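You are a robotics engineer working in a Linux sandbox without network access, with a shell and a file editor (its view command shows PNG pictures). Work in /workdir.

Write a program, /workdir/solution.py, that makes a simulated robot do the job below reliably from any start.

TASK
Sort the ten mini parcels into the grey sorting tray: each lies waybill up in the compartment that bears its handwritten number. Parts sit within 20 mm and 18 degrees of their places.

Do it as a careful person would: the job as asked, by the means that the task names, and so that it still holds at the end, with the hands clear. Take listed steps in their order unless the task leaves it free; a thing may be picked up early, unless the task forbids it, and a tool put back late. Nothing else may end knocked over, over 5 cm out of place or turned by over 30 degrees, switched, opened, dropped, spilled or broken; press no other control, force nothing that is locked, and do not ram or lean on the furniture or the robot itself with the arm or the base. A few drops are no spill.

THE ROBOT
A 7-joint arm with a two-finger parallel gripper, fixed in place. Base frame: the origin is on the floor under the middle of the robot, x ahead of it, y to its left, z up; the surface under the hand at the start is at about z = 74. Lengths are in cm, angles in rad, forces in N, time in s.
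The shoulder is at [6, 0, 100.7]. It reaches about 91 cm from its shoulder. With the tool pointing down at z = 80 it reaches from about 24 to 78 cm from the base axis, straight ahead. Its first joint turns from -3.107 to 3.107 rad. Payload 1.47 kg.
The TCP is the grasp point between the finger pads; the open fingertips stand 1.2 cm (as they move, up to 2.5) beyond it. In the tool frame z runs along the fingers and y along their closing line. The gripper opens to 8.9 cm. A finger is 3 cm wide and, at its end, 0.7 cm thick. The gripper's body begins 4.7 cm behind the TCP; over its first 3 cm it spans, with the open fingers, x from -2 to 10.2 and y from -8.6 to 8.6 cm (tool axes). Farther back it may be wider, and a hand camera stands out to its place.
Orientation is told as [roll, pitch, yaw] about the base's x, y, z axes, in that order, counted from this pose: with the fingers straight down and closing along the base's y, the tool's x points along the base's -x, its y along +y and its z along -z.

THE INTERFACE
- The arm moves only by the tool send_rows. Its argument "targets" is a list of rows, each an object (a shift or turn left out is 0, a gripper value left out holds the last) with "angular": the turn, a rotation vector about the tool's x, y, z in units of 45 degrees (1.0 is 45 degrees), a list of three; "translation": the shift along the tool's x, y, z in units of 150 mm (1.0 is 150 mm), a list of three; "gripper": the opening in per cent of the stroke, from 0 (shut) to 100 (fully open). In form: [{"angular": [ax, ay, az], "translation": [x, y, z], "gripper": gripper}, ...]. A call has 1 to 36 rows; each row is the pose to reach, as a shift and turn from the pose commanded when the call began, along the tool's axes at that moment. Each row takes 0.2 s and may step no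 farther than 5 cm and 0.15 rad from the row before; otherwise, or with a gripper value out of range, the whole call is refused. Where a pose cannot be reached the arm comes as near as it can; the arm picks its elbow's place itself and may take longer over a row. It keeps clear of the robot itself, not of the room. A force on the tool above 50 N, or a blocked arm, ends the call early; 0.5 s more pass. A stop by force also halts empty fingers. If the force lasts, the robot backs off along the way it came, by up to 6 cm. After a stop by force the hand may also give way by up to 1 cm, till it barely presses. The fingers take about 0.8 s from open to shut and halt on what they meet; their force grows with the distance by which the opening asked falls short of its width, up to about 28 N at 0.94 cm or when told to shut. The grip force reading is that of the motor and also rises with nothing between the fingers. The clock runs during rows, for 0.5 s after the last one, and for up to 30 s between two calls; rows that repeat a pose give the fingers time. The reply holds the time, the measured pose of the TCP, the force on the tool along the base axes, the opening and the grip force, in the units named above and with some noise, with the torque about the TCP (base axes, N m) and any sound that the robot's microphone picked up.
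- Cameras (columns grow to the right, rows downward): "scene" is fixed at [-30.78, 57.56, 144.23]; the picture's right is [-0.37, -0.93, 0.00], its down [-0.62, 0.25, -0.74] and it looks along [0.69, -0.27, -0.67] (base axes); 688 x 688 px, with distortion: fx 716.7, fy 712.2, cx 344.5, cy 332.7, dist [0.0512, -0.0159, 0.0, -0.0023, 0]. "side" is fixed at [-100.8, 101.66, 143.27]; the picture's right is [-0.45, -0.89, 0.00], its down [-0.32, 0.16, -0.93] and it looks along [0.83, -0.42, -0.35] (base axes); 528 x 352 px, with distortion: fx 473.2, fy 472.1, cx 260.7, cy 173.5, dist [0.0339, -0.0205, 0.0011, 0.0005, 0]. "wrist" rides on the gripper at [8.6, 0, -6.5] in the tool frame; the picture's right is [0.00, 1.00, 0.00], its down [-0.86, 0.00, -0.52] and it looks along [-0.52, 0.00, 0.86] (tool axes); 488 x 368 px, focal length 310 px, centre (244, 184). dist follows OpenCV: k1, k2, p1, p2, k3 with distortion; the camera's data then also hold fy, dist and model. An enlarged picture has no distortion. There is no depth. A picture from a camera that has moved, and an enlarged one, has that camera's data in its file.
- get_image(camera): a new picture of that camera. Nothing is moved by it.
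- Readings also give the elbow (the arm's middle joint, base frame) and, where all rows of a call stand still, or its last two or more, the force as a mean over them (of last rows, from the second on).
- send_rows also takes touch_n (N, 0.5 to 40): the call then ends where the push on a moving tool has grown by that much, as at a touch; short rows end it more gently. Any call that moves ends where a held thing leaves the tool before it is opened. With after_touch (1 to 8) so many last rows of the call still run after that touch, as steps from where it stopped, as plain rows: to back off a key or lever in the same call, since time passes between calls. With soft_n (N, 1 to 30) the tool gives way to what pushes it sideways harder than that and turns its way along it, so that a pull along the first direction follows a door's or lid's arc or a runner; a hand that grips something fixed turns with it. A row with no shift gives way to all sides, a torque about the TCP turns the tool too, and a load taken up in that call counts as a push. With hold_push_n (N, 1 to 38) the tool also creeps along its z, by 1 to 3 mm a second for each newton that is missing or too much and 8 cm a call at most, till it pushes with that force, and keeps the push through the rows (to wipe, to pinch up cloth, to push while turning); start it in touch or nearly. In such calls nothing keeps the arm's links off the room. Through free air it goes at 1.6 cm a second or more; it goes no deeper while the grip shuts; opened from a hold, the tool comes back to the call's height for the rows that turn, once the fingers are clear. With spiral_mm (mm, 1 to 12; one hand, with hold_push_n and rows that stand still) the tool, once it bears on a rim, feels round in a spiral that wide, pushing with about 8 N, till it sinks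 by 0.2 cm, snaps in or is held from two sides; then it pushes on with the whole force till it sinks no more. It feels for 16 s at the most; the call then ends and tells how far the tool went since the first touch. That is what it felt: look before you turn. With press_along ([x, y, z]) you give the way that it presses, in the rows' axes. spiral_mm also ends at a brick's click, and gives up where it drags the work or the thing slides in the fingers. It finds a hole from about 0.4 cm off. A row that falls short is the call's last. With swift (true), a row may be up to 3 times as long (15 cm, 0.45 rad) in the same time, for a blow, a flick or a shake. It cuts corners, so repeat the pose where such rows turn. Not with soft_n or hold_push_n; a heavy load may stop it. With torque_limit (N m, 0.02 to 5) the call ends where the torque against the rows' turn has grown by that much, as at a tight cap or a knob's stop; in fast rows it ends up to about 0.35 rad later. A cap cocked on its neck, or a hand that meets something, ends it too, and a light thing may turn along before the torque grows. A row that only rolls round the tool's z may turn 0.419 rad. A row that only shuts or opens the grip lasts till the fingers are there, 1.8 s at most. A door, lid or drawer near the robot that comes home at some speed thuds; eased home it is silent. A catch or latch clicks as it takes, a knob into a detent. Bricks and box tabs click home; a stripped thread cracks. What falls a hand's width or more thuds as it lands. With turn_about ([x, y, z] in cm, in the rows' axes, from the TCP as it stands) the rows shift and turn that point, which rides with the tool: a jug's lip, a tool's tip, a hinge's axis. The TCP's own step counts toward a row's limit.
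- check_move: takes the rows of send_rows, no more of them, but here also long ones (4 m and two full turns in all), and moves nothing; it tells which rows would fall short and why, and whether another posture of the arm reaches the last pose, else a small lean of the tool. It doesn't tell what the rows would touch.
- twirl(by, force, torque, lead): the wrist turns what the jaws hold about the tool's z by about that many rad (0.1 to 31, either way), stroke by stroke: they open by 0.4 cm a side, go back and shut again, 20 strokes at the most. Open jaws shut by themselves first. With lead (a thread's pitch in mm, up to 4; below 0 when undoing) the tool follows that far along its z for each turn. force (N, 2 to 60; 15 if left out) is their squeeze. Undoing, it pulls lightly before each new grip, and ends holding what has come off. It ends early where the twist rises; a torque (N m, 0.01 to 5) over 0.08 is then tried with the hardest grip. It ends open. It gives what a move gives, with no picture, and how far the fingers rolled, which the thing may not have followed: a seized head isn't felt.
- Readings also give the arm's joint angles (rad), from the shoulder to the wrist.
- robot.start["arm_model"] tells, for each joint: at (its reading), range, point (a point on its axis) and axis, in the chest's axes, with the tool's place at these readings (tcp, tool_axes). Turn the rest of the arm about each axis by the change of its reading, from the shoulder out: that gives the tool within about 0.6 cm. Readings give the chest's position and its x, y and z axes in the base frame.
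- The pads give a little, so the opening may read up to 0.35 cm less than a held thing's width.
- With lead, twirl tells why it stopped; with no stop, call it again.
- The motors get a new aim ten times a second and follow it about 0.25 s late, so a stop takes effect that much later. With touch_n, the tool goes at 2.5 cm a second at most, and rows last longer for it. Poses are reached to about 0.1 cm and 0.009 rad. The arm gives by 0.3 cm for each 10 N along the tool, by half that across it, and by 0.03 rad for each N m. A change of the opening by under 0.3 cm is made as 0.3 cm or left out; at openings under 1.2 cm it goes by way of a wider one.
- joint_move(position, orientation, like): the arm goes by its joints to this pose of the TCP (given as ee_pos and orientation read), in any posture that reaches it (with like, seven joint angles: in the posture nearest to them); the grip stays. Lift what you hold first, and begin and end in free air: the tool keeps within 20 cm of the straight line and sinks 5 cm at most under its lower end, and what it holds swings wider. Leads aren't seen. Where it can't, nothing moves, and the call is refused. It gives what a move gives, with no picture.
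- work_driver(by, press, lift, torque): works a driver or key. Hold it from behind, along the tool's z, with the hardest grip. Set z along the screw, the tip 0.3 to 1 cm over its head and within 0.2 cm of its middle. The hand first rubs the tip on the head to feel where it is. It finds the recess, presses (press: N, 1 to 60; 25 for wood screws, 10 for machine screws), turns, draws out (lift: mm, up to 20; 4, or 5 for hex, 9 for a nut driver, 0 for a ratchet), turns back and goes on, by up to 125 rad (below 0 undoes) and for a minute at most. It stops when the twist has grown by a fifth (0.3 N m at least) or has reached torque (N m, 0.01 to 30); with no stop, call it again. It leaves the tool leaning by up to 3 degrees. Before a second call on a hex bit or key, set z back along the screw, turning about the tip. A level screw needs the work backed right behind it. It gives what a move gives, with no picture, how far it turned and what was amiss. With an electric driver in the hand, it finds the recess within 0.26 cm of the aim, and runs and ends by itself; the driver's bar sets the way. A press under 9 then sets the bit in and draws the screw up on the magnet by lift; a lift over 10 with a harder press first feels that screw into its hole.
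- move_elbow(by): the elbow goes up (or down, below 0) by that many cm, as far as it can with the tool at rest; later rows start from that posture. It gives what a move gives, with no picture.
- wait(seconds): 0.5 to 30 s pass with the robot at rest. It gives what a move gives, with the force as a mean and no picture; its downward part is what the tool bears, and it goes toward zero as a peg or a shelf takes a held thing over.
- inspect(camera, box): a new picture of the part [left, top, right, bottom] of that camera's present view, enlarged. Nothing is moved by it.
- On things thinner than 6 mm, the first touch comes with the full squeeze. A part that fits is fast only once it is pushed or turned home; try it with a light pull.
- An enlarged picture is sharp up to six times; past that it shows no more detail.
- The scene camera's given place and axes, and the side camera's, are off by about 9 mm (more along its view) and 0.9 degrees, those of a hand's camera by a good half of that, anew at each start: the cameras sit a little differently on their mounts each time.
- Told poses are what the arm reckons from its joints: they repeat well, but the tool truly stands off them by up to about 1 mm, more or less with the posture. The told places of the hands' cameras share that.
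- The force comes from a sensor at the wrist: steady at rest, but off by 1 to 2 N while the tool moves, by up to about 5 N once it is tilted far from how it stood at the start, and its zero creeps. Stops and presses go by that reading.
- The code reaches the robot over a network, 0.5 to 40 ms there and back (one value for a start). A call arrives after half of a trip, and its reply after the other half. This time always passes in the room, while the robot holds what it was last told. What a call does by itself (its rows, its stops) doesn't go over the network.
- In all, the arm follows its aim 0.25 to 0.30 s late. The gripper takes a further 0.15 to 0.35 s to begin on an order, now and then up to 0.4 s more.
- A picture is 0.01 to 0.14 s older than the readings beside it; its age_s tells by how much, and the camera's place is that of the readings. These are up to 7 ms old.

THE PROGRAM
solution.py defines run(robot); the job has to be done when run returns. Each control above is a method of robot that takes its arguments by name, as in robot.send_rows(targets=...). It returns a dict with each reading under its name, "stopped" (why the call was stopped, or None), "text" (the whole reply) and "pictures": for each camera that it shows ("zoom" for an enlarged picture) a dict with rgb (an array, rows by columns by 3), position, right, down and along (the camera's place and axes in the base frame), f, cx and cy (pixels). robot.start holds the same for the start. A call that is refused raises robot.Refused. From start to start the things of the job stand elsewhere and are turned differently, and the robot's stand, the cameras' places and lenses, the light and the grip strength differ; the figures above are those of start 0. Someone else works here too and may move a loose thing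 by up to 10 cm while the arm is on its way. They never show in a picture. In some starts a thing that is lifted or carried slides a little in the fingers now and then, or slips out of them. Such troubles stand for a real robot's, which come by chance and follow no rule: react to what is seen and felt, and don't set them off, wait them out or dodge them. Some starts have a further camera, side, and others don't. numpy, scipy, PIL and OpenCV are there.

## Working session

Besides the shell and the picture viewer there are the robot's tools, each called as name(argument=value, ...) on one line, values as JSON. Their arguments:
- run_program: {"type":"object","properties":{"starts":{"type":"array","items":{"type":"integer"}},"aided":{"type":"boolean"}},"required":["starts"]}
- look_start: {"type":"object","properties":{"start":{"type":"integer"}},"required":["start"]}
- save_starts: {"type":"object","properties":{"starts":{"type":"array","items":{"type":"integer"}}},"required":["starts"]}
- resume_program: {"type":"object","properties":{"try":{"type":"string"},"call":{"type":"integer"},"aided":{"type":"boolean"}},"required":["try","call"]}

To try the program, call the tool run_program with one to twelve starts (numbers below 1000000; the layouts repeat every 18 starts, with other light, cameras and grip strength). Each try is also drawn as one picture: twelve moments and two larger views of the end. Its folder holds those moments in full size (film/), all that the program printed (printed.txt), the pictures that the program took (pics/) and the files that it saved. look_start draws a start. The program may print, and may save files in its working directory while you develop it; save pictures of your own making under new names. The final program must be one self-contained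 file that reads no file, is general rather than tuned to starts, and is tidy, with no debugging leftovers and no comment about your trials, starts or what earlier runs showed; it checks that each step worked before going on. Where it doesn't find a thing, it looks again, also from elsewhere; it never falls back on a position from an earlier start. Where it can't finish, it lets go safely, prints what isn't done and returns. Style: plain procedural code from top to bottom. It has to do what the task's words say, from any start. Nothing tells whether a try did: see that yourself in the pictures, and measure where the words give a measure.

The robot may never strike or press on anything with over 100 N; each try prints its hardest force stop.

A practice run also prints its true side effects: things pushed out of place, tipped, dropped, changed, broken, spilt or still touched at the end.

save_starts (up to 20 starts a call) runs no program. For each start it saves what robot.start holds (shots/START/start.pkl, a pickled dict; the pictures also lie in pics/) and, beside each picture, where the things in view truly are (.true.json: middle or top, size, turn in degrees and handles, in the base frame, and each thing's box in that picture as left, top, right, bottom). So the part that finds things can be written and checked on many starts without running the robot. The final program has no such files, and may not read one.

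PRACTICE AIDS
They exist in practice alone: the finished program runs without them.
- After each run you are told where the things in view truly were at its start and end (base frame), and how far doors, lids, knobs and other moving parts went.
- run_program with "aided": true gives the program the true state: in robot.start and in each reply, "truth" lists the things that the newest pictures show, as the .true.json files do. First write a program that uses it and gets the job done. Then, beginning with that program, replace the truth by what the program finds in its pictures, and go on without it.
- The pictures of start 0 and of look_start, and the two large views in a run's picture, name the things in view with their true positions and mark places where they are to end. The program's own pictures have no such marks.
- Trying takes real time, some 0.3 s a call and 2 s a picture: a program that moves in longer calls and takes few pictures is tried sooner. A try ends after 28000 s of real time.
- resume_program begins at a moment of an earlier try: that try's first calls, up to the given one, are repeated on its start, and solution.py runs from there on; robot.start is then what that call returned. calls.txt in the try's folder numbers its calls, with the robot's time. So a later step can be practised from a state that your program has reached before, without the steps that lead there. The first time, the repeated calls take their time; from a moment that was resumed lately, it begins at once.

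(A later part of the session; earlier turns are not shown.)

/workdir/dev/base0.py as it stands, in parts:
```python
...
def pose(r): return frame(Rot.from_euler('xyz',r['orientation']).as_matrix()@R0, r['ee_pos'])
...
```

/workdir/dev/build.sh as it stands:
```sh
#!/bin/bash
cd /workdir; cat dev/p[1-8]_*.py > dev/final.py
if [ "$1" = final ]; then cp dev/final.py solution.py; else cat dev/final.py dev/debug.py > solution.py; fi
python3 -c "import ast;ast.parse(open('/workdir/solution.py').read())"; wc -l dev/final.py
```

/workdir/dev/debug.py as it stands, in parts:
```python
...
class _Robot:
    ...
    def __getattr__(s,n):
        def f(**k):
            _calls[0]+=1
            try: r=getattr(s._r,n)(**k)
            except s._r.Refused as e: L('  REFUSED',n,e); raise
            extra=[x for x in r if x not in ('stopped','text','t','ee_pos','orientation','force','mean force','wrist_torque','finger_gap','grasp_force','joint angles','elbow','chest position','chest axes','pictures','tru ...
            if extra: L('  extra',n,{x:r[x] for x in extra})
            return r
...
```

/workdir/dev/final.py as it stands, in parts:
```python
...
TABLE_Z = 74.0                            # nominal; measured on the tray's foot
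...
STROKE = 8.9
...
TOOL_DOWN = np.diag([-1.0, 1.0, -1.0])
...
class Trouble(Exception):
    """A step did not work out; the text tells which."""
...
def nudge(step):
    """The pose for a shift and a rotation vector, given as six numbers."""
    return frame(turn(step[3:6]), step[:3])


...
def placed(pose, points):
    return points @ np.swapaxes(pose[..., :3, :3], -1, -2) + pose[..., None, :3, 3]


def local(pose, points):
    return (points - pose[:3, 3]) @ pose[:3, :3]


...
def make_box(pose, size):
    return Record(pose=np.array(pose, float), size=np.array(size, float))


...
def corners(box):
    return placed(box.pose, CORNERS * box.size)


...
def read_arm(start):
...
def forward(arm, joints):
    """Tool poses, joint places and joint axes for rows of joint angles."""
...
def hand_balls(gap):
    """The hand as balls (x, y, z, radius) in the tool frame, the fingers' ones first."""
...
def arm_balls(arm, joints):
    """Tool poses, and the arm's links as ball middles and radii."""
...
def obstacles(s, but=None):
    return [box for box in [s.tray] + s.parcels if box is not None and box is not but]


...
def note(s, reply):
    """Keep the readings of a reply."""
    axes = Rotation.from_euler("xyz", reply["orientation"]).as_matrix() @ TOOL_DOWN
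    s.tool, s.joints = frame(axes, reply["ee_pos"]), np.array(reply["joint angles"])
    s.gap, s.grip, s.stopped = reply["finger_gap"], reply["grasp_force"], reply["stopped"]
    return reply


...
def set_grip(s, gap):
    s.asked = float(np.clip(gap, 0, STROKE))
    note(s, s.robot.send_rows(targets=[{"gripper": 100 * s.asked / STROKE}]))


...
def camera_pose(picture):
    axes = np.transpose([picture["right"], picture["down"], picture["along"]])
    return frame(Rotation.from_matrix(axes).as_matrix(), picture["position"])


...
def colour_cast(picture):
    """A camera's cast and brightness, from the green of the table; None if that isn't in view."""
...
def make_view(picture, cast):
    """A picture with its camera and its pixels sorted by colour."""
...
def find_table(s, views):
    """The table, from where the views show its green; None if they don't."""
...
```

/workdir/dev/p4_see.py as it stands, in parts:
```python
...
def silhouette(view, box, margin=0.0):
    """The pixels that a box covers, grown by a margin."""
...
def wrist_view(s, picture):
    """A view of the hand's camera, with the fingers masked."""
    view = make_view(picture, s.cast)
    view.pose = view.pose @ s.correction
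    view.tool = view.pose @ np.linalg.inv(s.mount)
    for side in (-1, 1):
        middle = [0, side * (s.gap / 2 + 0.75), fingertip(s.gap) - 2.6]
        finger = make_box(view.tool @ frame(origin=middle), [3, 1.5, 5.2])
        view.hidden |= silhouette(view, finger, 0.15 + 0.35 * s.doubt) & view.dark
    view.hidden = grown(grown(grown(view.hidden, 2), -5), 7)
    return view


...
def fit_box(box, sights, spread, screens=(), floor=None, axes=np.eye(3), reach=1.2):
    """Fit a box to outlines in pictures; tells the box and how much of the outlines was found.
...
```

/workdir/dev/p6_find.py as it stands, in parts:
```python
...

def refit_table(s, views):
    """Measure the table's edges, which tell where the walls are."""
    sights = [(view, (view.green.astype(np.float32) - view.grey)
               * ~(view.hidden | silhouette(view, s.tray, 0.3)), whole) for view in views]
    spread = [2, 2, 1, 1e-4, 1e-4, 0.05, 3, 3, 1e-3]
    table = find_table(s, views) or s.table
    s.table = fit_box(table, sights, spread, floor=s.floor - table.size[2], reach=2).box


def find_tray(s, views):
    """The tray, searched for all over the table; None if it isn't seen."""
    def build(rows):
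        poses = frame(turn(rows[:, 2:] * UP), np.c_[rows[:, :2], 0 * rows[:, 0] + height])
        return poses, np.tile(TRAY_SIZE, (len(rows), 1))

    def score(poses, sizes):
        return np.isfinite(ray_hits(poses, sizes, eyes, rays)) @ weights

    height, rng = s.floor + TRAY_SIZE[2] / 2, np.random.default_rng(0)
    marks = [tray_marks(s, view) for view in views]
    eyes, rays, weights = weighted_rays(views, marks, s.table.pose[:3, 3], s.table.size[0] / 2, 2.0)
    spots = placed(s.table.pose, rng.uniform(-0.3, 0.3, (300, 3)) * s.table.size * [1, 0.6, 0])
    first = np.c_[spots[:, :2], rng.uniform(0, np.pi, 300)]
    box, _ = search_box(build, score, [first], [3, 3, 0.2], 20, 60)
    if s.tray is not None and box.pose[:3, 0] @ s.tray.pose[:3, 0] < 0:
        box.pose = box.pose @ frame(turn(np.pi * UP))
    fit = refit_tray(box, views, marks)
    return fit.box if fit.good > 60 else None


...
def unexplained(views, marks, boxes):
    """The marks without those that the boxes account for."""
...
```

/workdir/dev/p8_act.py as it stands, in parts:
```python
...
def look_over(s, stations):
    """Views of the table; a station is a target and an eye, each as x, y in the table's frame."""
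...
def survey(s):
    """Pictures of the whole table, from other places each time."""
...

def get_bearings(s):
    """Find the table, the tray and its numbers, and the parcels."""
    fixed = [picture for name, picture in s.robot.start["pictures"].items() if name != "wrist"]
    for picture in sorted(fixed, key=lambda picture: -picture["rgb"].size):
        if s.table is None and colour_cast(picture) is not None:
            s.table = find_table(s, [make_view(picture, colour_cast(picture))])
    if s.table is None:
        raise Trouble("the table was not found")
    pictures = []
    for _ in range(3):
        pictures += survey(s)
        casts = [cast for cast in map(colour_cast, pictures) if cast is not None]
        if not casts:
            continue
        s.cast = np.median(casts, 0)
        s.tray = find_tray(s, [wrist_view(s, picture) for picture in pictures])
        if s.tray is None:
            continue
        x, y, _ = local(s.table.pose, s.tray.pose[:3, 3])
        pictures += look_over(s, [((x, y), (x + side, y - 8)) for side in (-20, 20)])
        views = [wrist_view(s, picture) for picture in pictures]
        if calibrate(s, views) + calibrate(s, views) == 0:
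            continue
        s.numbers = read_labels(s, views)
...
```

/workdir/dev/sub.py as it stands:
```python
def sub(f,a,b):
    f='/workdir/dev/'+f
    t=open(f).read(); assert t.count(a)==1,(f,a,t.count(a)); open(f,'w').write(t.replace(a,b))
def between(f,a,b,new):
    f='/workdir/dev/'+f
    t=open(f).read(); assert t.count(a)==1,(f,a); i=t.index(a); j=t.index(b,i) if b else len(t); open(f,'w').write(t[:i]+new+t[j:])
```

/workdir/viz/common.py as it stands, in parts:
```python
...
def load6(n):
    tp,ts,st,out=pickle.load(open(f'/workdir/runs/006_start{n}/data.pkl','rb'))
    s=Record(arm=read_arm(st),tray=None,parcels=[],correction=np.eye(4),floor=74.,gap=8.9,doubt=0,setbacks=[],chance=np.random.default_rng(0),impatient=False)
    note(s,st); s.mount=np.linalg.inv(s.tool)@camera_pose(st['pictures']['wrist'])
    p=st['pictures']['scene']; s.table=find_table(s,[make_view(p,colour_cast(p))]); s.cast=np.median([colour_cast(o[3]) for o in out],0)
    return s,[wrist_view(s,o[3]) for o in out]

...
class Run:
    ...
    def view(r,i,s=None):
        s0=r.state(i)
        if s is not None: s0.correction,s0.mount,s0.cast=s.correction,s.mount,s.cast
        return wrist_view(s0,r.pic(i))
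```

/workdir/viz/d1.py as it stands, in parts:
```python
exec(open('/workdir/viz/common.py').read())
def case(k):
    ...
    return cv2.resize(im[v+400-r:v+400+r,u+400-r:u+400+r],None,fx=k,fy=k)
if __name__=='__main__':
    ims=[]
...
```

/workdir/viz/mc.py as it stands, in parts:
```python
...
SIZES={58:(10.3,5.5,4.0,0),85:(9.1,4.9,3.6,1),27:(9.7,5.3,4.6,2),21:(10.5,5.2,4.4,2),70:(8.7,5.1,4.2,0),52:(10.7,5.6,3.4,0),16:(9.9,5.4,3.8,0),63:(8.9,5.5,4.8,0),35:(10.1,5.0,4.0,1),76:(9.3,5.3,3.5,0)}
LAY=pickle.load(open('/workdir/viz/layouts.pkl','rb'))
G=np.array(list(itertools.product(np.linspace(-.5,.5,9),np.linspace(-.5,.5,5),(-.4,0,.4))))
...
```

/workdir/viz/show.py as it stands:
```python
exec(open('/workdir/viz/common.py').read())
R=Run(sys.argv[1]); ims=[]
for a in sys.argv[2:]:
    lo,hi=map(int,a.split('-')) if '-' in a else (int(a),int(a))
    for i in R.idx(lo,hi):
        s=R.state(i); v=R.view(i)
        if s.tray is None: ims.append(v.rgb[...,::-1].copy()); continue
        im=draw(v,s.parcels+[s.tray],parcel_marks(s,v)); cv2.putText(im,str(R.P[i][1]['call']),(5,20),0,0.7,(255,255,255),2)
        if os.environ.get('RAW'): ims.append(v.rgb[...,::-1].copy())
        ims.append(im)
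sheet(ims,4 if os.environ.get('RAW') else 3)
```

```bash
cd /workdir; cat > viz/s5.py <<'EOF'
exec(open('/workdir/viz/common.py').read())
LAY=pickle.load(open('/workdir/viz/layouts.pkl','rb'))
class Fake:
    Refused=KeyError
    def __init__(r,s): r.s=s; r.log=[]
    def reply(r,q):
        T=forward(r.s.arm,np.array([q]))[0][0]
        return {'orientation':Rotation.from_matrix(T[:3,:3]@TOOL_DOWN).as_euler('xyz'),'ee_pos':T[:3,3],'joint angles':q,'finger_gap':8.88,'grasp_force':0,'stopped':None,'pictures':{'wrist':None}}
    def joint_move(r,position,orientation,like): r.log.append((r.s.joints.copy(),np.array(like))); return r.reply(like)
    def send_rows(r,**k): return r.reply(r.s.joints)
    wait=get_image=send_rows
def first(n):
    st=pickle.load(open(f'/workdir/shots/{n}/start.pkl','rb'))
    s=Record(arm=read_arm(st),floor=TABLE_Z,table=None,tray=None,parcels=[],correction=np.eye(4),doubt=2.0,surveys=0)
    s.robot=Fake(s); s.robot.start=st; note(s,st); s.mount=np.linalg.inv(s.tool)@camera_pose(st['pictures']['wrist'])
    p=st['pictures']['scene']; s.table=find_table(s,[make_view(p,colour_cast(p))])
    return s
if __name__=='__main__':
  for n in map(int,sys.argv[1:]):
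    s=first(n); true=LAY[n%18]['table']
    c=local(true.pose,corners(s.table))[1::2,:2]
    survey(s)
    est=s.table; s.table=true; s.doubt=0; out=[]
    for a,b in s.robot.log:
        q=a+np.linspace(0,1,41)[:,None]*(b-a); T=forward(s.arm,q)[0]
        balls=hand_balls(8.9); P=local(true.pose,placed(T,balls[:,:3])); L,D,_=true.size
        h=(np.minimum(L/2-P[...,0],D/2-P[...,1])-balls[:,3]).min()
        _,M,R=arm_balls(s.arm,q); P=local(true.pose,M); r=(np.minimum(L/2-P[...,0],D/2-P[...,1])-R).min()
        out.append((h,r))
        if len(sys.argv)==2: print(a,b,'hand %.1f arm %.1f'%(h,r))
    print(n,'corner errors',(np.abs(c)-true.size[:2]/2).round(1).tolist(),'min hand/arm',np.min(out,0))
EOF
python3 viz/s5.py 5; python3 viz/s5.py $(seq 0 17)
```

```text
[ 0.99 -0.54 -0.36  2.37 -0.19  1.28 -2.41] [ 1.    0.37  0.    1.62  0.7   1.2  -1.92] hand 6.4 arm 12.4
[ 1.    0.37  0.    1.62  0.7   1.2  -1.92] [ 1.23  0.05  0.    1.94  0.45  1.12 -2.14] hand 6.4 arm 12.4
[ 1.23  0.05  0.    1.94  0.45  1.12 -2.14] [ 0.74  0.29  0.    1.7   0.67  1.48 -2.71] hand 10.7 arm 14.2
[ 0.74  0.29  0.    1.7   0.67  1.48 -2.71] [ 0.75 -0.11  0.    2.06  0.3   1.27 -2.51] hand 10.7 arm 14.2
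[ 0.75 -0.11  0.    2.06  0.3   1.27 -2.51] [ 0.47  0.21  0.    1.77  0.52  1.34 -1.76] hand 11.3 arm 18.8
[ 0.47  0.21  0.    1.77  0.52  1.34 -1.76] [ 0.19 -0.1   0.    2.18  0.7   1.18 -2.28] hand 11.3 arm 18.8
[ 0.19 -0.1   0.    2.18  0.7   1.18 -2.28] [ 0.22  0.17  0.    1.83  0.51  1.16 -1.54] hand 14.7 arm 25.4
[ 0.22  0.17  0.    1.83  0.51  1.16 -1.54] [-0.15 -0.19  0.    2.41  1.14  0.94 -1.91] hand 14.7 arm 23.1
[-0.15 -0.19  0.    2.41  1.14  0.94 -1.91] [-0.03  0.13  0.    1.95  0.69  0.83 -2.12] hand 14.2 arm 17.8
[-0.03  0.13  0.    1.95  0.69  0.83 -2.12] [-0.28  0.22  0.01  1.94  1.06  0.69 -1.52] hand 0.6 arm 10.3
[-0.28  0.22  0.01  1.94  1.06  0.69 -1.52] [-0.1   0.56  0.01  1.37  0.59  0.93 -1.46] hand -0.6 arm 6.6
5 corner errors [[-0.9, 1.7], [-1.1, -0.4], [5.1, 2.0], [5.2, -0.8]] min hand/arm [-0.64  6.59]
0 corner errors [[-1.5, 1.1], [-2.0, -0.3], [5.3, 2.4], [5.8, -1.6]] min hand/arm [-0.58  5.95]
1 corner errors [[1.3, 2.3], [1.1, -1.6], [-0.3, 2.8], [-0.1, -2.1]] min hand/arm [ 4.92 11.56]
2 corner errors [[0.6, 1.7], [0.3, 0.5], [1.9, 2.4], [2.2, -0.3]] min hand/arm [4.93 8.56]
3 corner errors [[3.1, 0.7], [3.1, -0.9], [-2.1, 0.9], [-2.0, -1.0]] min hand/arm [ 8.83 12.62]
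4 corner errors [[-1.0, 0.3], [-0.8, 0.7], [2.5, -0.1], [2.4, 1.1]] min hand/arm [4.22 8.2 ]
5 corner errors [[-0.9, 1.7], [-1.1, -0.4], [5.1, 2.0], [5.2, -0.8]] min hand/arm [-0.64  6.59]
6 corner errors [[-0.8, 1.1], [-0.3, -1.0], [0.7, -0.0], [0.3, 0.1]] min hand/arm [ 6.57 10.47]
7 corner errors [[1.0, -0.4], [0.8, 1.9], [0.3, -0.0], [0.5, 1.5]] min hand/arm [3.4  7.47]
8 corner errors [[-0.3, 1.1], [-0.1, -0.8], [1.7, 0.6], [1.5, -0.2]] min hand/arm [5.06 8.65]
9 corner errors [[1.8, 0.1], [1.5, 1.3], [-1.4, 0.8], [-1.1, 0.6]] min hand/arm [4.89 9.06]
10 corner errors [[-1.3, 1.6], [-1.4, -1.7], [3.8, 1.8], [3.8, -1.8]] min hand/arm [0.93 6.85]
11 corner errors [[1.4, -0.8], [1.4, 1.1], [0.2, -0.8], [0.2, 1.2]] min hand/arm [4.79 8.77]
12 corner errors [[2.4, 1.0], [2.0, -0.1], [-3.4, 2.0], [-3.0, -1.1]] min hand/arm [ 7.64 11.56]
13 corner errors [[1.2, 1.0], [1.4, -0.5], [-0.2, 0.3], [-0.5, 0.2]] min hand/arm [ 6.71 10.52]
14 corner errors [[2.6, 0.0], [2.2, 0.1], [-2.7, 1.1], [-2.3, -1.0]] min hand/arm [4.91 9.24]
15 corner errors [[0.5, 0.3], [-0.1, -0.0], [0.1, 1.7], [0.7, -1.5]] min hand/arm [ 5.65 10.  ]
16 corner errors [[3.2, -1.4], [2.4, 3.7], [-0.2, 0.5], [0.5, 1.9]] min hand/arm [ 3.11 11.62]
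17 corner errors [[0.8, 2.0], [0.1, -1.2], [-3.1, 3.8], [-2.4, -3.0]] min hand/arm [ 9.38 13.04]
```

```bash
cd /workdir; cat > /tmp/e.py <<'EOF'
exec(open('/workdir/dev/sub.py').read())
sub('p4_see.py','silhouette(view, finger, 0.15 + 0.35 * s.doubt)','silhouette(view, finger, 0.85 if s.doubt else 0.15)')
between('p6_find.py','def refit_table','def find_tray','''def refit_table(s, views):
    """Measure the table's edges, which tell where the walls are; False if they aren't seen."""
    table = find_table(s, views)
    if table is None:
        return False
    marks = [(view.green.astype(np.float32) - view.grey) * ~view.hidden for view in views]
    sights = list(zip(views, unexplained(views, marks, obstacles(s)), [whole] * len(views)))
    spread = [2, 2, 1, 1e-4, 1e-4, 0.05, 3, 3, 1e-3]
    s.table = fit_box(table, sights, spread, floor=s.floor - table.size[2], reach=2).box
    return True


''')
between('p8_act.py','def get_bearings','        s.tray = find_tray','''def find_room(s):
    """Find the table roughly by a fixed camera, then measure it from over its middle."""
    fixed = [picture for name, picture in s.robot.start["pictures"].items() if name != "wrist"]
    for picture in sorted(fixed, key=lambda picture: -picture["rgb"].size):
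        if s.table is None and colour_cast(picture) is not None:
            s.table = find_table(s, [make_view(picture, colour_cast(picture))])
    set_grip(s, STROKE)
    pictures, way = [], 1 if s.table is None or local(s.table.pose, s.tool[:3, 3])[0] > 0 else -1
    for back in (8, 14) * (s.table is not None):
        pictures += look_over(s, [((32 * x, 2), (14 * x, -back)) for x in (way, 0, -way)])
        casts = [cast for cast in map(colour_cast, pictures) if cast is not None]
        if len(casts) >= 3:
            s.cast = np.median(casts, 0)
            if refit_table(s, [wrist_view(s, picture) for picture in pictures]):
                s.doubt = 2.5
                return
    raise Trouble("the table was not found")


def get_bearings(s):
    """Find the tray and its numbers, and the parcels."""
    pictures = []
    for _ in range(3):
        pictures += survey(s)
        s.cast = np.median([cast for cast in map(colour_cast, pictures) if cast is not None] + [s.cast], 0)
''')
sub('p8_act.py','doubt=2.0','doubt=12.0')
sub('p8_act.py','''        get_bearings(s)
        if sort''','''        find_room(s)
        get_bearings(s)
        if sort''')
EOF
python3 /tmp/e.py; dev/build.sh final
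cat > viz/s6.py <<'EOF'
__name__='x'
exec(open('/workdir/viz/s5.py').read())
rng=np.random.default_rng(0)
for n in range(18):
    res=[]
    for k in range(8):
        s=first(n); true=LAY[n]['table']; s.doubt=12
        if k: 
            s.table=make_box(true.pose@nudge([*rng.uniform(-9,9,2),0,0,0,rng.uniform(-.05,.05)]),true.size+[*rng.uniform(-4,4,2),0])
        way=1 if local(s.table.pose,s.tool[:3,3])[0]>0 else -1
        v=look_over(s,[((32*x,2),(14*x,-8)) for x in (way,0,-way)])
        s.table=true; s.doubt=0; out=[]
        for a,b in s.robot.log:
            q=a+np.linspace(0,1,41)[:,None]*(b-a); T=forward(s.arm,q)[0]
            balls=hand_balls(8.9); P=local(true.pose,placed(T,balls[:,:3])); L,D,_=true.size
            h=(np.minimum(L/2-P[...,0],D/2-P[...,1])-balls[:,3]).min()
            out.append(h)
        res.append((len(v),round(min(out,default=99))))
    print(n,local(true.pose,s.arm.points[0])[:2],res)
EOF
python3 viz/s6.py
```

```text
1890 dev/final.py
0 [-10.87 -46.94] [(3, 11), (3, 11), (3, 11), (3, 11), (3, 8), (3, 11), (3, 6), (3, 11)]
1 [  0.72 -44.51] [(3, 17), (3, 15), (3, 18), (3, 15), (3, 12), (3, 17), (3, 21), (3, 19)]
2 [ -1.22 -38.96] [(3, 16), (3, 7), (3, 12), (3, 15), (3, 11), (3, 6), (3, 15), (3, 16)]
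3 [ -7.46 -48.43] [(3, 16), (3, 15), (3, 21), (3, 9), (3, 17), (3, 8), (3, 15), (3, 10)]
4 [ -7.78 -39.54] [(3, 11), (3, 11), (3, 11), (3, 11), (3, 9), (3, 11), (3, 11), (3, 6)]
5 [ -7.42 -50.28] [(3, 15), (3, 11), (3, 17), (3, 17), (3, 13), (3, 21), (3, 21), (3, 5)]
6 [ -2.3  -40.44] [(3, 13), (3, 13), (3, 9), (3, 9), (3, 13), (3, 13), (3, 13), (3, 7)]
7 [ -0.46 -42.29] [(3, 15), (3, 11), (3, 19), (3, 8), (3, 18), (3, 17), (3, 9), (3, 8)]
8 [ -5.17 -39.64] [(3, 15), (3, 11), (3, 12), (2, 15), (3, 12), (3, 14), (3, 14), (3, 15)]
9 [  0.59 -53.47] [(3, 14), (3, 10), (3, 14), (3, 16), (3, 14), (3, 10), (3, 11), (3, 16)]
10 [ -4.45 -47.12] [(3, 12), (3, 11), (3, 12), (3, 10), (3, 15), (3, 16), (3, 15), (3, 19)]
11 [ -0.69 -50.8 ] [(3, 13), (3, 16), (3, 10), (3, 10), (3, 8), (3, 15), (3, 11), (3, 10)]
12 [-11.4  -37.04] [(3, 13), (3, 13), (3, 12), (3, 13), (3, 13), (3, 13), (3, 12), (3, 9)]
13 [ -2.23 -38.59] [(3, 14), (3, 7), (3, 14), (3, 14), (1, 14), (3, 10), (3, 13), (3, 14)]
14 [  4.39 -51.94] [(3, 16), (3, 18), (3, 12), (3, 9), (3, 19), (3, 15), (3, 15), (3, 13)]
15 [ -6.72 -44.41] [(3, 15), (3, 12), (3, 12), (3, 15), (3, 16), (3, 18), (3, 16), (3, 8)]
16 [-12.35 -39.67] [(3, 11), (3, 8), (3, 14), (3, 14), (3, 8), (3, 12), (3, 14), (3, 14)]
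17 [ -7.97 -37.08] [(3, 15), (3, 11), (3, 11), (1, 15), (3, 15), (3, 11), (3, 15), (3, 12)]
```

```bash
cd /workdir; cat > /tmp/e.py <<'EOF'
exec(open('/workdir/dev/sub.py').read())
sub('p8_act.py','''    set_grip(s, STROKE)
    pictures, way = [], 1 if s.table is None or local(s.table.pose, s.tool[:3, 3])[0] > 0 else -1
    for back in (8, 14) * (s.table is not None):
''','''    if s.table is None:
        raise Trouble("the table was not found")
    set_grip(s, STROKE)
    pictures, way = [], 1 if local(s.table.pose, s.tool[:3, 3])[0] > 0 else -1
    for back in (8, 2, 14):
''')
sub('p8_act.py','''                return
    raise Trouble("the table was not found")''','''                return
    raise Trouble("the table could not be measured")''')
EOF
python3 /tmp/e.py; dev/build.sh final
cat > dev/t_room.py <<'EOF'

import pickle
_T=[]
_rt=refit_table
def refit_table(s,views):
    a=s.table; r=_rt(s,views); _T.append((vars(a),vars(s.table),len(views))); return r
def sort_parcels(s):
    pickle.dump((_T,len(s.parcels)),open('tables.pkl','wb')); raise Trouble('probe of the first look only')
EOF
cat dev/final.py dev/t_room.py > solution.py
```

```text
1892 dev/final.py
```

run_program(starts=[5,0,10,197,193,188,192,189,196,185,180,194])

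```text
start 5: the program ran to its end; ended at 61 s after 52 calls; force stops 0; side effects: none; picture: runs/018_start5/film.png
truly, at the start (base frame, cm): 
truly, at the end (base frame, cm): 
Stopped: probe of the first look only.
Not done: no parcel is sorted.

start 0: the program ran to its end; ended at 56 s after 56 calls; force stops 0; side effects: none; picture: runs/018_start0/film.png
truly, at the start (base frame, cm): 
truly, at the end (base frame, cm): 
Stopped: probe of the first look only.
Not done: no parcel is sorted.

start 10: the program ran to its end; ended at 61 s after 54 calls; force stops 0; side effects: none; picture: runs/018_start10/film.png
truly, at the start (base frame, cm): 
truly, at the end (base frame, cm): 
Stopped: probe of the first look only.
Not done: no parcel is sorted.

start 197: the program ran to its end; ended at 48 s after 52 calls; force stops 0; side effects: none; picture: runs/018_start197/film.png
truly, at the start (base frame, cm): 
truly, at the end (base frame, cm): 
Stopped: probe of the first look only.
Not done: no parcel is sorted.

start 193: the program ran to its end; ended at 64 s after 54 calls; force stops 0; side effects: none; picture: runs/018_start193/film.png
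truly, at the start (base frame, cm): 
truly, at the end (base frame, cm): 
Stopped: probe of the first look only.
Not done: no parcel is sorted.

start 188: the program ran to its end; ended at 53 s after 54 calls; force stops 0; side effects: none; picture: runs/018_start188/film.png
truly, at the start (base frame, cm): 
truly, at the end (base frame, cm): 
Stopped: probe of the first look only.
Not done: no parcel is sorted.

start 192: the program ran to its end; ended at 53 s after 54 calls; force stops 0; side effects: none; picture: runs/018_start192/film.png
truly, at the start (base frame, cm): 
truly, at the end (base frame, cm): 
Stopped: probe of the first look only.
Not done: no parcel is sorted.

start 189: the program ran to its end; ended at 59 s after 56 calls; force stops 0; side effects: none; picture: runs/018_start189/film.png
truly, at the start (base frame, cm): 
truly, at the end (base frame, cm): 
Stopped: probe of the first look only.
Not done: no parcel is sorted.

start 196: the program ran to its end; ended at 53 s after 52 calls; force stops 0; side effects: none; picture: runs/018_start196/film.png
truly, at the start (base frame, cm): 
truly, at the end (base frame, cm): 
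Stopped: probe of the first look only.
Not done: no parcel is sorted.

start 185: the program ran to its end; ended at 58 s after 54 calls; force stops 0; side effects: none; picture: runs/018_start185/film.png
truly, at the start (base frame, cm): 
truly, at the end (base frame, cm): 
Stopped: probe of the first look only.
Not done: no parcel is sorted.

start 180: the program ran to its end; ended at 55 s after 54 calls; force stops 0; side effects: none; picture: runs/018_start180/film.png
truly, at the start (base frame, cm): 
truly, at the end (base frame, cm): 
Stopped: probe of the first look only.
Not done: no parcel is sorted.

start 194: the program ran to its end; ended at 51 s after 52 calls; force stops 0; side effects: none; picture: runs/018_start194/film.png
truly, at the start (base frame, cm): sorting tray middle [45.3, 40.6, 74.9], turned -48.0 degrees; mini parcel middle [20.1, 52.6, 76.0], turned 120.0 degrees; mini parcel middle [14.0, 58.4, 76.5], turned 131.0 degrees; mini parcel middle [31.7, 60.0, 76.3], turned -54.0 degrees; mini parcel middle [29.6, 70.2, 76.1], turned 130.0 degrees; mini parcel middle [14.9, 72.5, 75.7], turned -11.0 degrees; mini parcel middle [51.0, 14.6, 75.9], turned -55.0 degrees; mini parcel middle [58.2, 5.9, 76.2], turned 145.0 degrees; mini parcel middle [61.5, 21.7, 76.4], turned 140.0 degrees; mini parcel middle [72.5, 20.3, 76.5], turned 157.0 degrees; mini parcel middle [73.0, 4.2, 75.7], turned -93.0 degrees
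truly, at the end (base frame, cm): sorting tray middle [45.3, 40.6, 74.9], turned -48.0 degrees; mini parcel middle [20.1, 52.6, 76.0], turned 120.0 degrees; mini parcel middle [14.0, 58.4, 76.5], turned 131.0 degrees; mini parcel middle [31.7, 60.0, 76.3], turned -54.0 degrees; mini parcel middle [29.6, 70.2, 76.1], turned 130.0 degrees; mini parcel middle [14.9, 72.5, 75.7], turned -11.0 degrees; mini parcel middle [51.0, 14.6, 75.9], turned -55.0 degrees; mini parcel middle [58.2, 5.9, 76.2], turned 145.0 degrees; mini parcel middle [61.5, 21.7, 76.4], turned 140.0 degrees; mini parcel middle [72.5, 20.3, 76.5], turned 157.0 degrees; mini parcel middle [73.0, 4.2, 75.7], turned -93.0 degrees
Stopped: probe of the first look only.
Not done: no parcel is sorted.
```

```bash
cd /workdir; cat > viz/s7.py <<'EOF'
exec(open('/workdir/viz/common.py').read())
LAY=pickle.load(open('/workdir/viz/layouts.pkl','rb'))
for d in sorted(glob.glob('/workdir/runs/018_*')):
    n=int(d.split('start')[1]); T,k=pickle.load(open(d+'/tables.pkl','rb')); true=Record(**T[-1][1]); ref=LAY[n%18]['table']
    e=lambda t,true:(np.abs(local(true.pose,corners(t))[1::2,:2])-true.size[:2]/2).round(1).ravel()
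    print(n,k,T[0][2],'fixed',e(Record(**T[0][0]),true),'first look',e(Record(**T[0][1]),true),'final vs earlier %.1f'%np.abs(e(true,ref)).max(),true.size[:2])
EOF
python3 viz/s7.py
```

```text
0 10 3 fixed [-1.6  1.1 -2.1 -0.4  5.3  2.4  5.8 -1.7] first look [ 0.3 -0.7 -0.   0.3  0.3  0.2  0.7 -0.6] final vs earlier 0.1 [102.    39.96]
10 10 3 fixed [-1.4  1.6 -1.5 -1.7  3.7  1.8  3.8 -1.9] first look [0.5 0.3 0.5 0.5 0.3 0.5 0.4 0.2] final vs earlier 0.1 [102.02  39.82]
180 10 3 fixed [ 1.3 -0.7  0.8  1.8  2.4  0.6  2.9  0.5] first look [-0.4  0.4 -0.3 -0.3 -0.2  0.2 -0.2 -0.1] final vs earlier 0.1 [101.97  39.94]
185 10 3 fixed [ 2.7  3.   2.4 -2.9 -4.3  3.9 -4.  -3.8] first look [ 0.2  0.4  0.6 -0.2 -0.2 -0.5 -0.6  0.7] final vs earlier 0.1 [101.99  40.  ]
188 10 3 fixed [ 0.5  1.3  0.3 -0.2  5.8  1.8  6.  -0.8] first look [-0.7 -0.4 -0.7 -0.2  0.3 -0.3  0.3 -0.2] final vs earlier 0.1 [101.87  40.04]
189 10 3 fixed [0.9 0.9 1.2 0.  0.4 0.1 0.1 0.9] first look [ 0.7 -0.7 -0.2  1.6  0.8  1.7  1.8 -0.7] final vs earlier 0.1 [101.86  39.86]
192 10 3 fixed [ 0.1  1.3 -0.5 -0.8  3.5  2.7  4.1 -2.2] first look [ 0.3  0.2  0.4 -0.   0.4  0.1  0.3  0.1] final vs earlier 0.3 [101.85  39.87]
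193 10 3 fixed [ 2.  -0.7  1.8  0.3 -5.  -0.2 -4.7 -0.3] first look [-1.2 -0.5 -1.6 -0.4 -1.6  0.4 -1.2 -1.3] final vs earlier 0.1 [101.9   39.96]
194 10 3 fixed [ 0.6 -0.6  0.5  1.9  0.4 -0.3  0.5  1.6] first look [ 0.1 -0.  -0.   0.3  0.4  0.2  0.5  0.1] final vs earlier 0.2 [101.91  39.86]
196 10 3 fixed [-1.3  0.8 -0.9 -0.3  2.2  0.   1.8  0.6] first look [-0.4 -0.3 -0.5  1.3  1.3 -0.2  1.4  1.1] final vs earlier 0.1 [101.97  39.93]
197 10 3 fixed [ 0.7  0.5  0.   0.2 -2.1  2.1 -1.5 -1.4] first look [ 0.3  0.5  0.4 -0.2  0.1  0.4  0.  -0.2] final vs earlier 0.2 [101.75  39.95]
5 10 3 fixed [-1.   1.7 -1.1 -0.5  5.1  2.   5.2 -0.8] first look [-0.4  0.3 -0.3 -0.1 -0.2  0.3 -0.2 -0. ] final vs earlier 0.1 [101.98  39.94]
```

```bash
cd /workdir; for n in 1 2 13 10 4; do echo "=== $n"; grep -E "DROP|TROUBLE|stray|SLIDE|STOCK|INSPECT|lowered False|follow stopped|failed|REFUSED|sorted False \[" runs/016_start$n/log.txt | grep -v "slipped out" | sed 's/stopped in row [0-9]*: //; s/; the commanded.*off/ off/' | cut -c1-150; done
```

```text
=== 1
[  205 c167] DROP at [19.94  7.38  5.2 ]
[  217 c178]   stray #? tb(-21.7,-9.0) z2.88 up[-0.01  0.4   0.92] size[10.25  5.58  3.71] [20.96  7.45  1.93]
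[  236 c192] TROUBLE a parcel was not where the fingers went for it
[  307 c245] DROP at [17.06  2.61  8.68]
[  321 c256]   stray #? tb(-18.1,-4.1) z6.23 up[-0.03  0.04  1.  ] size[8.64 5.14 4.1 ] [17.12  2.65  5.28]
[  332 c265]   stray #? tb(-18.2,-4.1) z6.39 up[0.05 0.05 1.  ] size[8.64 5.14 4.1 ] [17.31  2.69  5.44]
[  390 c302] DROP at [11.75  3.71  8.69]
[  403 c313]   stray #? tb(-8.2,-4.6) z3.52 up[ 0.2   0.98 -0.01] size[8.65 5.18 4.02] [7.26 3.43 2.57]
[  413 c322]   stray #? tb(-8.3,-4.5) z3.58 up[ 0.17  0.98 -0.08] size[8.65 5.18 4.02] [7.41 3.36 2.63]
[  422 c327]   follow stopped the force on the tool changed by as much as was asked off 0.12 0.00 [1.02 0.12 0.04 2.47 0.03 0.56 0.19]
[  424 c329] TROUBLE a parcel was not where the fingers went for it
[  432 c337]   stray #? tb(-8.1,-4.6) z3.54 up[ 0.17  0.98 -0.08] size[8.65 5.18 4.02] [7.16 3.44 2.59]
[  443 c346]   stray #? tb(-8.2,-4.6) z3.55 up[ 0.13  0.99 -0.09] size[8.65 5.18 4.02] [7.32 3.41 2.6 ]
[  462 c357]   follow stopped the held thing left the tool off 3.11 0.02 [1.19 0.46 0.2  1.61 0.01 1.23 0.52]
[  491 c388] DROP at [-14.32  -6.     7.95]
[  501 c399]   stray #? tb(12.6,5.4) z1.96 up[ 0.03 -0.09  1.  ] size[10.8   5.79  3.01] [-13.77  -5.99   1.01]
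[  527 c430]   follow stopped the held thing left the tool off 32.51 0.03 [ 0.16  0.56  0.04  1.6  -0.03  0.99 -0.63]
[  535 c439]   stray #? tb(39.5,0.3) z1.67 up[0.   0.02 1.  ] size[9.35 5.52 3.21] [-40.51  -0.05   0.72]
[  565 c462] DROP at [-18.81  11.07   5.61]
[  571 c466] TROUBLE a parcel does not sit in the fingers as it should
[  573 c467] DROP at [13.78  4.62  9.04]
[  586 c478]   stray #? tb(-14.7,-4.2) z6.63 up[ 0.03 -0.02  1.  ] size[8.96 5.57 4.66] [13.78  2.85  5.68]
[  599 c487]   stray #? tb(-14.6,-4.3) z6.64 up[0.05 0.03 1.  ] size[8.96 5.57 4.66] [13.65  2.92  5.69]
[  915 c751]   follow stopped the held thing left the tool off 0.81 0.22 [ 0.65  0.65 -0.43  1.46  0.22  1.4  -0.17]
[  989 c818]   stray #? tb(23.2,-0.8) z2.17 up[0.02 0.05 1.  ] size[10.1   5.01  3.2 ] [-24.2    0.54   1.22]
[ 1070 c889]   follow stopped the held thing left the tool off 28.88 0.06 [ 1.45  0.53  0.04  1.65 -0.03  0.97  0.69]
[ 1099 c918]   follow stopped the held thing left the tool off 2.78 0.00 [ 1.21 -0.05 -0.14  2.6  -0.    0.54  0.2 ]
[ 1108 c927]   stray #? tb(-8.2,-7.0) z2.83 up[ 0.03 -0.06  1.  ] size[8.93 5.49 4.67] [7.34 5.84 1.88]
[ 1121 c944] INSPECT None
=== 2
[  472 c369] DROP at [-6.3  -8.84  8.82]
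[  482 c380]   stray #? tb(0.9,-6.4) z3.51 up[-0.21 -0.01  0.98] size[9.03 5.63 4.53] [-7.27 -8.89  2.56]
[  503 c401] DROP at [ -6.04 -13.3   12.86]
[  513 c412]   stray #? tb(8.0,-5.9) z3.33 up[0.22 0.05 0.98] size[9.03 5.63 4.53] [ -6.75 -16.01   2.38]
[  573 c458] DROP at [-6.81 -7.67  8.83]
[  586 c469]   stray #? tb(-0.4,-5.9) z4.04 up[-0.03  0.02  1.  ] size[9.03 5.67 4.5 ] [-6.75 -7.58  3.09]
[  600 c478]   stray #? tb(-0.4,-6.0) z4.00 up[0.03 0.06 1.  ] size[9.03 5.67 4.5 ] [-6.88 -7.62  3.05]
[  616 c493] DROP at [ -5.52 -13.2   12.42]
[  628 c504]   stray #? tb(6.4,-5.7) z3.56 up[ 0.29 -0.03  0.96] size[9.03 5.67 4.5 ] [ -6.51 -14.45   2.61]
[  760 c620] TROUBLE a parcel was not where the fingers went for it
[  854 c699] DROP at [ 6.7  -0.48  8.52]
[  865 c710]   stray #? tb(-8.6,7.5) z4.79 up[-0.56  0.1   0.82] size[10.08  5.05  3.77] [6.53 0.73 3.84]
[  885 c730] DROP at [ 4.74 13.72 13.28]
[  899 c743]   stray #? tb(-21.2,7.3) z3.35 up[-0.25  0.11  0.96] size[10.08  5.05  3.77] [ 6.19 13.37  2.4 ]
[  995 c831] INSPECT None
=== 13
[  225 c178] DROP at [-16.76   4.21   8.33]
[  239 c189]   stray #? tb(15.2,-0.9) z3.53 up[0.02 0.02 1.  ] size[9.44 5.56 3.21] [-17.06   4.52   2.58]
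[  311 c233]   follow stopped the held thing left the tool off 0.05 0.00 [-0.78  0.14  0.14  2.39 -0.03  0.61 -0.68]
[  336 c261]   follow stopped the held thing left the tool off 1.03 0.00 [-1.07  0.46  0.01  2.08  1.06  0.82 -2.27]
[  415 c317] DROP at [-2.57 -2.45  8.78]
[  426 c328]   stray #? tb(6.4,7.7) z3.54 up[-0.16  0.99  0.02] size[10.51  5.36  4.08] [-8.47 -4.25  2.59]
[  440 c341]   stray #? tb(6.4,7.7) z3.57 up[-0.17  0.99 -0.  ] size[10.51  5.36  4.08] [-8.42 -4.25  2.62]
[  767 c613] DROP at [ 7.79 12.16  8.38]
[  781 c626]   stray #? tb(-8.3,-10.7) z4.58 up[0.75 0.02 0.66] size[8.99 5.03 3.49] [ 6.55 13.86  3.63]
[  793 c635]   stray #? tb(-8.3,-10.7) z4.71 up[-0.76 -0.03  0.65] size[8.99 5.03 3.49] [ 6.63 13.88  3.76]
[  810 c646] DROP at [ 6.61 13.83 11.29]
[  824 c657]   stray #? tb(-10.9,-10.9) z4.88 up[-0.54  0.49  0.68] size[8.99 5.03 3.49] [ 9.24 13.98  3.93]
[  881 c704] DROP at [10.94 13.11  8.43]
[  892 c717]   stray #? tb(-12.1,-11.2) z4.42 up[-0.7  -0.01  0.71] size[8.98 4.98 3.47] [10.41 14.3   3.47]
[ 1005 c816] DROP at [-12.    -6.46   8.6 ]
[ 1015 c827]   stray #? tb(10.0,10.0) z5.68 up[-0.03  0.    1.  ] size[10.04  4.96  3.98] [-12.08  -6.54   4.73]
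[ 1026 c836]   stray #? tb(10.0,10.1) z5.53 up[0.02 0.04 1.  ] size[10.04  4.96  3.98] [-12.06  -6.59   4.58]
[ 1145 c941] INSPECT None
=== 10
[   50 c55]   follow stopped the force on the tool changed by as much as was asked off 1.21 0.01 [ 0.16  0.26 -0.01  2.33  0.09  0.39 -0.28]
[   52 c57] TROUBLE a parcel was not where the fingers went for it
[  202 c167] DROP at [ 0.02 -5.46  9.12]
[  216 c180]   stray #? tb(-2.1,9.2) z2.45 up[-0.    0.05  1.  ] size[9.61 5.32 4.59] [-0.2  -5.93  1.5 ]
[  295 c239] DROP at [12.74  8.05  8.57]
[  307 c250]   stray #? tb(-18.9,-5.5) z4.66 up[-0.02  1.   -0.01] size[10.18  5.41  3.74] [16.85  8.48  3.71]
[  319 c259]   stray #? tb(-18.7,-5.6) z4.74 up[-0.01  1.   -0.09] size[10.18  5.41  3.74] [16.75  8.55  3.79]
[  380 c298] DROP at [14.13 -8.07  8.32]
[  394 c311]   stray #? tb(-15.3,11.3) z5.73 up[-0.06  0.02  1.  ] size[10.68  5.65  3.27] [12.98 -8.26  4.78]
[  405 c320]   stray #? tb(-15.3,11.2) z5.62 up[-0.02 -0.02  1.  ] size[10.68  5.65  3.27] [12.95 -8.22  4.67]
[  455 c359] DROP at [17.47 -2.61  8.3 ]
[  669 c540] DROP at [-15.64  -6.68   8.54]
[  681 c553]   stray #? tb(12.9,9.9) z2.91 up[0.03 0.29 0.96] size[9.96 4.95 3.94] [-15.15  -6.36   1.96]
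[  734 c606] DROP at [-12.96  -5.61   5.39]
[  744 c617]   stray #? tb(11.2,9.2) z2.83 up[0.01 0.32 0.95] size[10.04  4.84  4.03] [-13.42  -5.75   1.88]
[ 1125 c931] INSPECT None
=== 4
[   75 c66] placed #16 tb(-15.2,4.9) z1.97 up[ 0.11 -0.05  0.99] size[9.89 5.35 3.83] sorted False [-0.05 -0.29  1.66]
[  328 c252] DROP at [-13.74   8.02   5.09]
[  339 c263]   stray #? tb(13.0,-9.5) z3.62 up[ 0.01 -0.05  1.  ] size[9.31 5.47 3.33] [-13.79   8.02   2.67]
[  368 c284] DROP at [-16.68   7.37   8.4 ]
[  379 c295]   stray #? tb(15.9,-8.8) z3.51 up[ 0.01 -0.01  1.  ] size[9.31 5.47 3.33] [-16.69   7.3    2.56]
[  563 c453] DROP at [ 2.16 -5.96  8.85]
[  574 c464]   stray #? tb(0.4,4.9) z2.89 up[-0.    0.99  0.11] size[9.66 5.29 4.52] [-0.92 -6.19  1.94]
[  691 c558] DROP at [-14.36   5.91   8.42]
[  701 c570]   stray #? tb(13.7,-7.4) z2.18 up[-0.03 -0.04  1.  ] size[8.96 4.84 3.69] [-14.46   5.93   1.23]
[  782 c646] DROP at [-15.06  -5.85   8.58]
[  797 c657]   stray #? tb(14.4,4.2) z5.53 up[0.02 0.04 1.  ] size[10.02  4.89  3.99] [-15.    -5.65   4.58]
[  806 c666]   stray #? tb(14.5,4.1) z5.74 up[ 0.08 -0.01  1.  ] size[10.02  4.89  3.99] [-15.1   -5.61   4.79]
[  827 c678] DROP at [-19.59  -5.65  12.2 ]
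[ 1021 c844] INSPECT None
```

```bash
cd /workdir; sed -n 12,34p runs/016_start10/log.txt | cut -c1-200; python3 viz/show.py 016_start10 50-60
```

```text
[   33 c42]     #? tb(-43.8,3.8) z1.63 up[-0. -0.  1.] size[10.62  5.59  3.27]
[   33 c42]     #? tb(-6.7,-14.6) z1.88 up[-0.  0.  1.] size[10.13  5.48  3.77]
[   33 c42]     #? tb(23.1,11.2) z2.35 up[ 0. -0.  1.] size[8.86 5.5  4.7 ]
[   33 c42]     #? tb(-27.1,6.8) z2.28 up[ 0. -0.  1.] size[9.62 5.26 4.57]
[   33 c42]     #? tb(23.2,-6.1) z1.84 up[-0.  0.  1.] size[9.86 5.45 3.67]
[   33 c42]     #? tb(35.5,-7.2) z2.26 up[-0.  0.  1.] size[10.55  5.09  4.53]
[   33 c42]     #? tb(44.4,8.7) z1.73 up[ 0. -0.  1.] size[9.25 5.28 3.45]
[   33 c42]     #? tb(-34.6,10.4) z2.05 up[-0.  0.  1.] size[8.58 5.16 4.11]
[   33 c42]     #? tb(33.9,7.1) z2.52 up[-0.  1.  0.] size[9.84 5.03 3.86]
[   33 c42]     #? tb(-26.4,-11.9) z2.47 up[-0.  1.  0.] size[8.98 4.95 3.56]
[   33 c42] STUDY #? tb(23.2,-6.1) z1.84 up[-0.  0.  1.] size[9.86 5.45 3.67] n 10
[   39 c49]   refit 3 views good 197 share 0.94 moved 0.07 0.01 [9.81 5.39 3.7 ]
[   40 c50] study -> #16 tb(23.2,-6.1) z1.85 up[-0.  0.  1.] size[9.81 5.39 3.7 ] misfit [0.08 0.32]
[   42 c50]   plan 0.1s grasps 139 goals 330 tray True -> grasp [-160.   -0.   10.] 1.6 open 7.6 cost -1.5 goal [-16.66   8.94   3.35] up [-0. -0.  1.] hand [-136.    0.   10.] level 4.0
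[   47 c53]   refit 1 views good 114 share 0.95 moved 0.04 0.00 [9.81 5.39 3.7 ]
[   50 c55]   follow stopped stopped in row 11: the force on the tool changed by as much as was asked; the commanded pose now lies on the row's line, as far along as the tool got {'step': 0.5, 'touch_
[   52 c57] TROUBLE a parcel was not where the fingers went for it
[   61 c65]   refit 3 views good 206 share 0.98 moved 0.13 0.02 [9.83 5.38 3.73]
[   61 c65] STUDY #? tb(22.5,-11.5) z1.87 up[-0.  0.  1.] size[9.83 5.38 3.73] n 10
[   69 c72]   refit 3 views good 201 share 0.96 moved 0.09 0.01 [9.81 5.39 3.72]
[   69 c73] study -> #16 tb(22.4,-11.6) z1.86 up[-0.  0.  1.] size[9.81 5.39 3.72] misfit [0.08 0.31]
[   72 c73]   plan 0.1s grasps 139 goals 330 tray True -> grasp [-159.   -0.   10.] 1.6 open 7.6 cost -1.5 goal [-16.66   8.94   3.36] up [-0. -0.  1.] hand [-136.    0.   10.] level 4.0
[   76 c76]   refit 1 views good 114 share 0.95 moved 0.02 0.00 [9.81 5.39 3.72]
```

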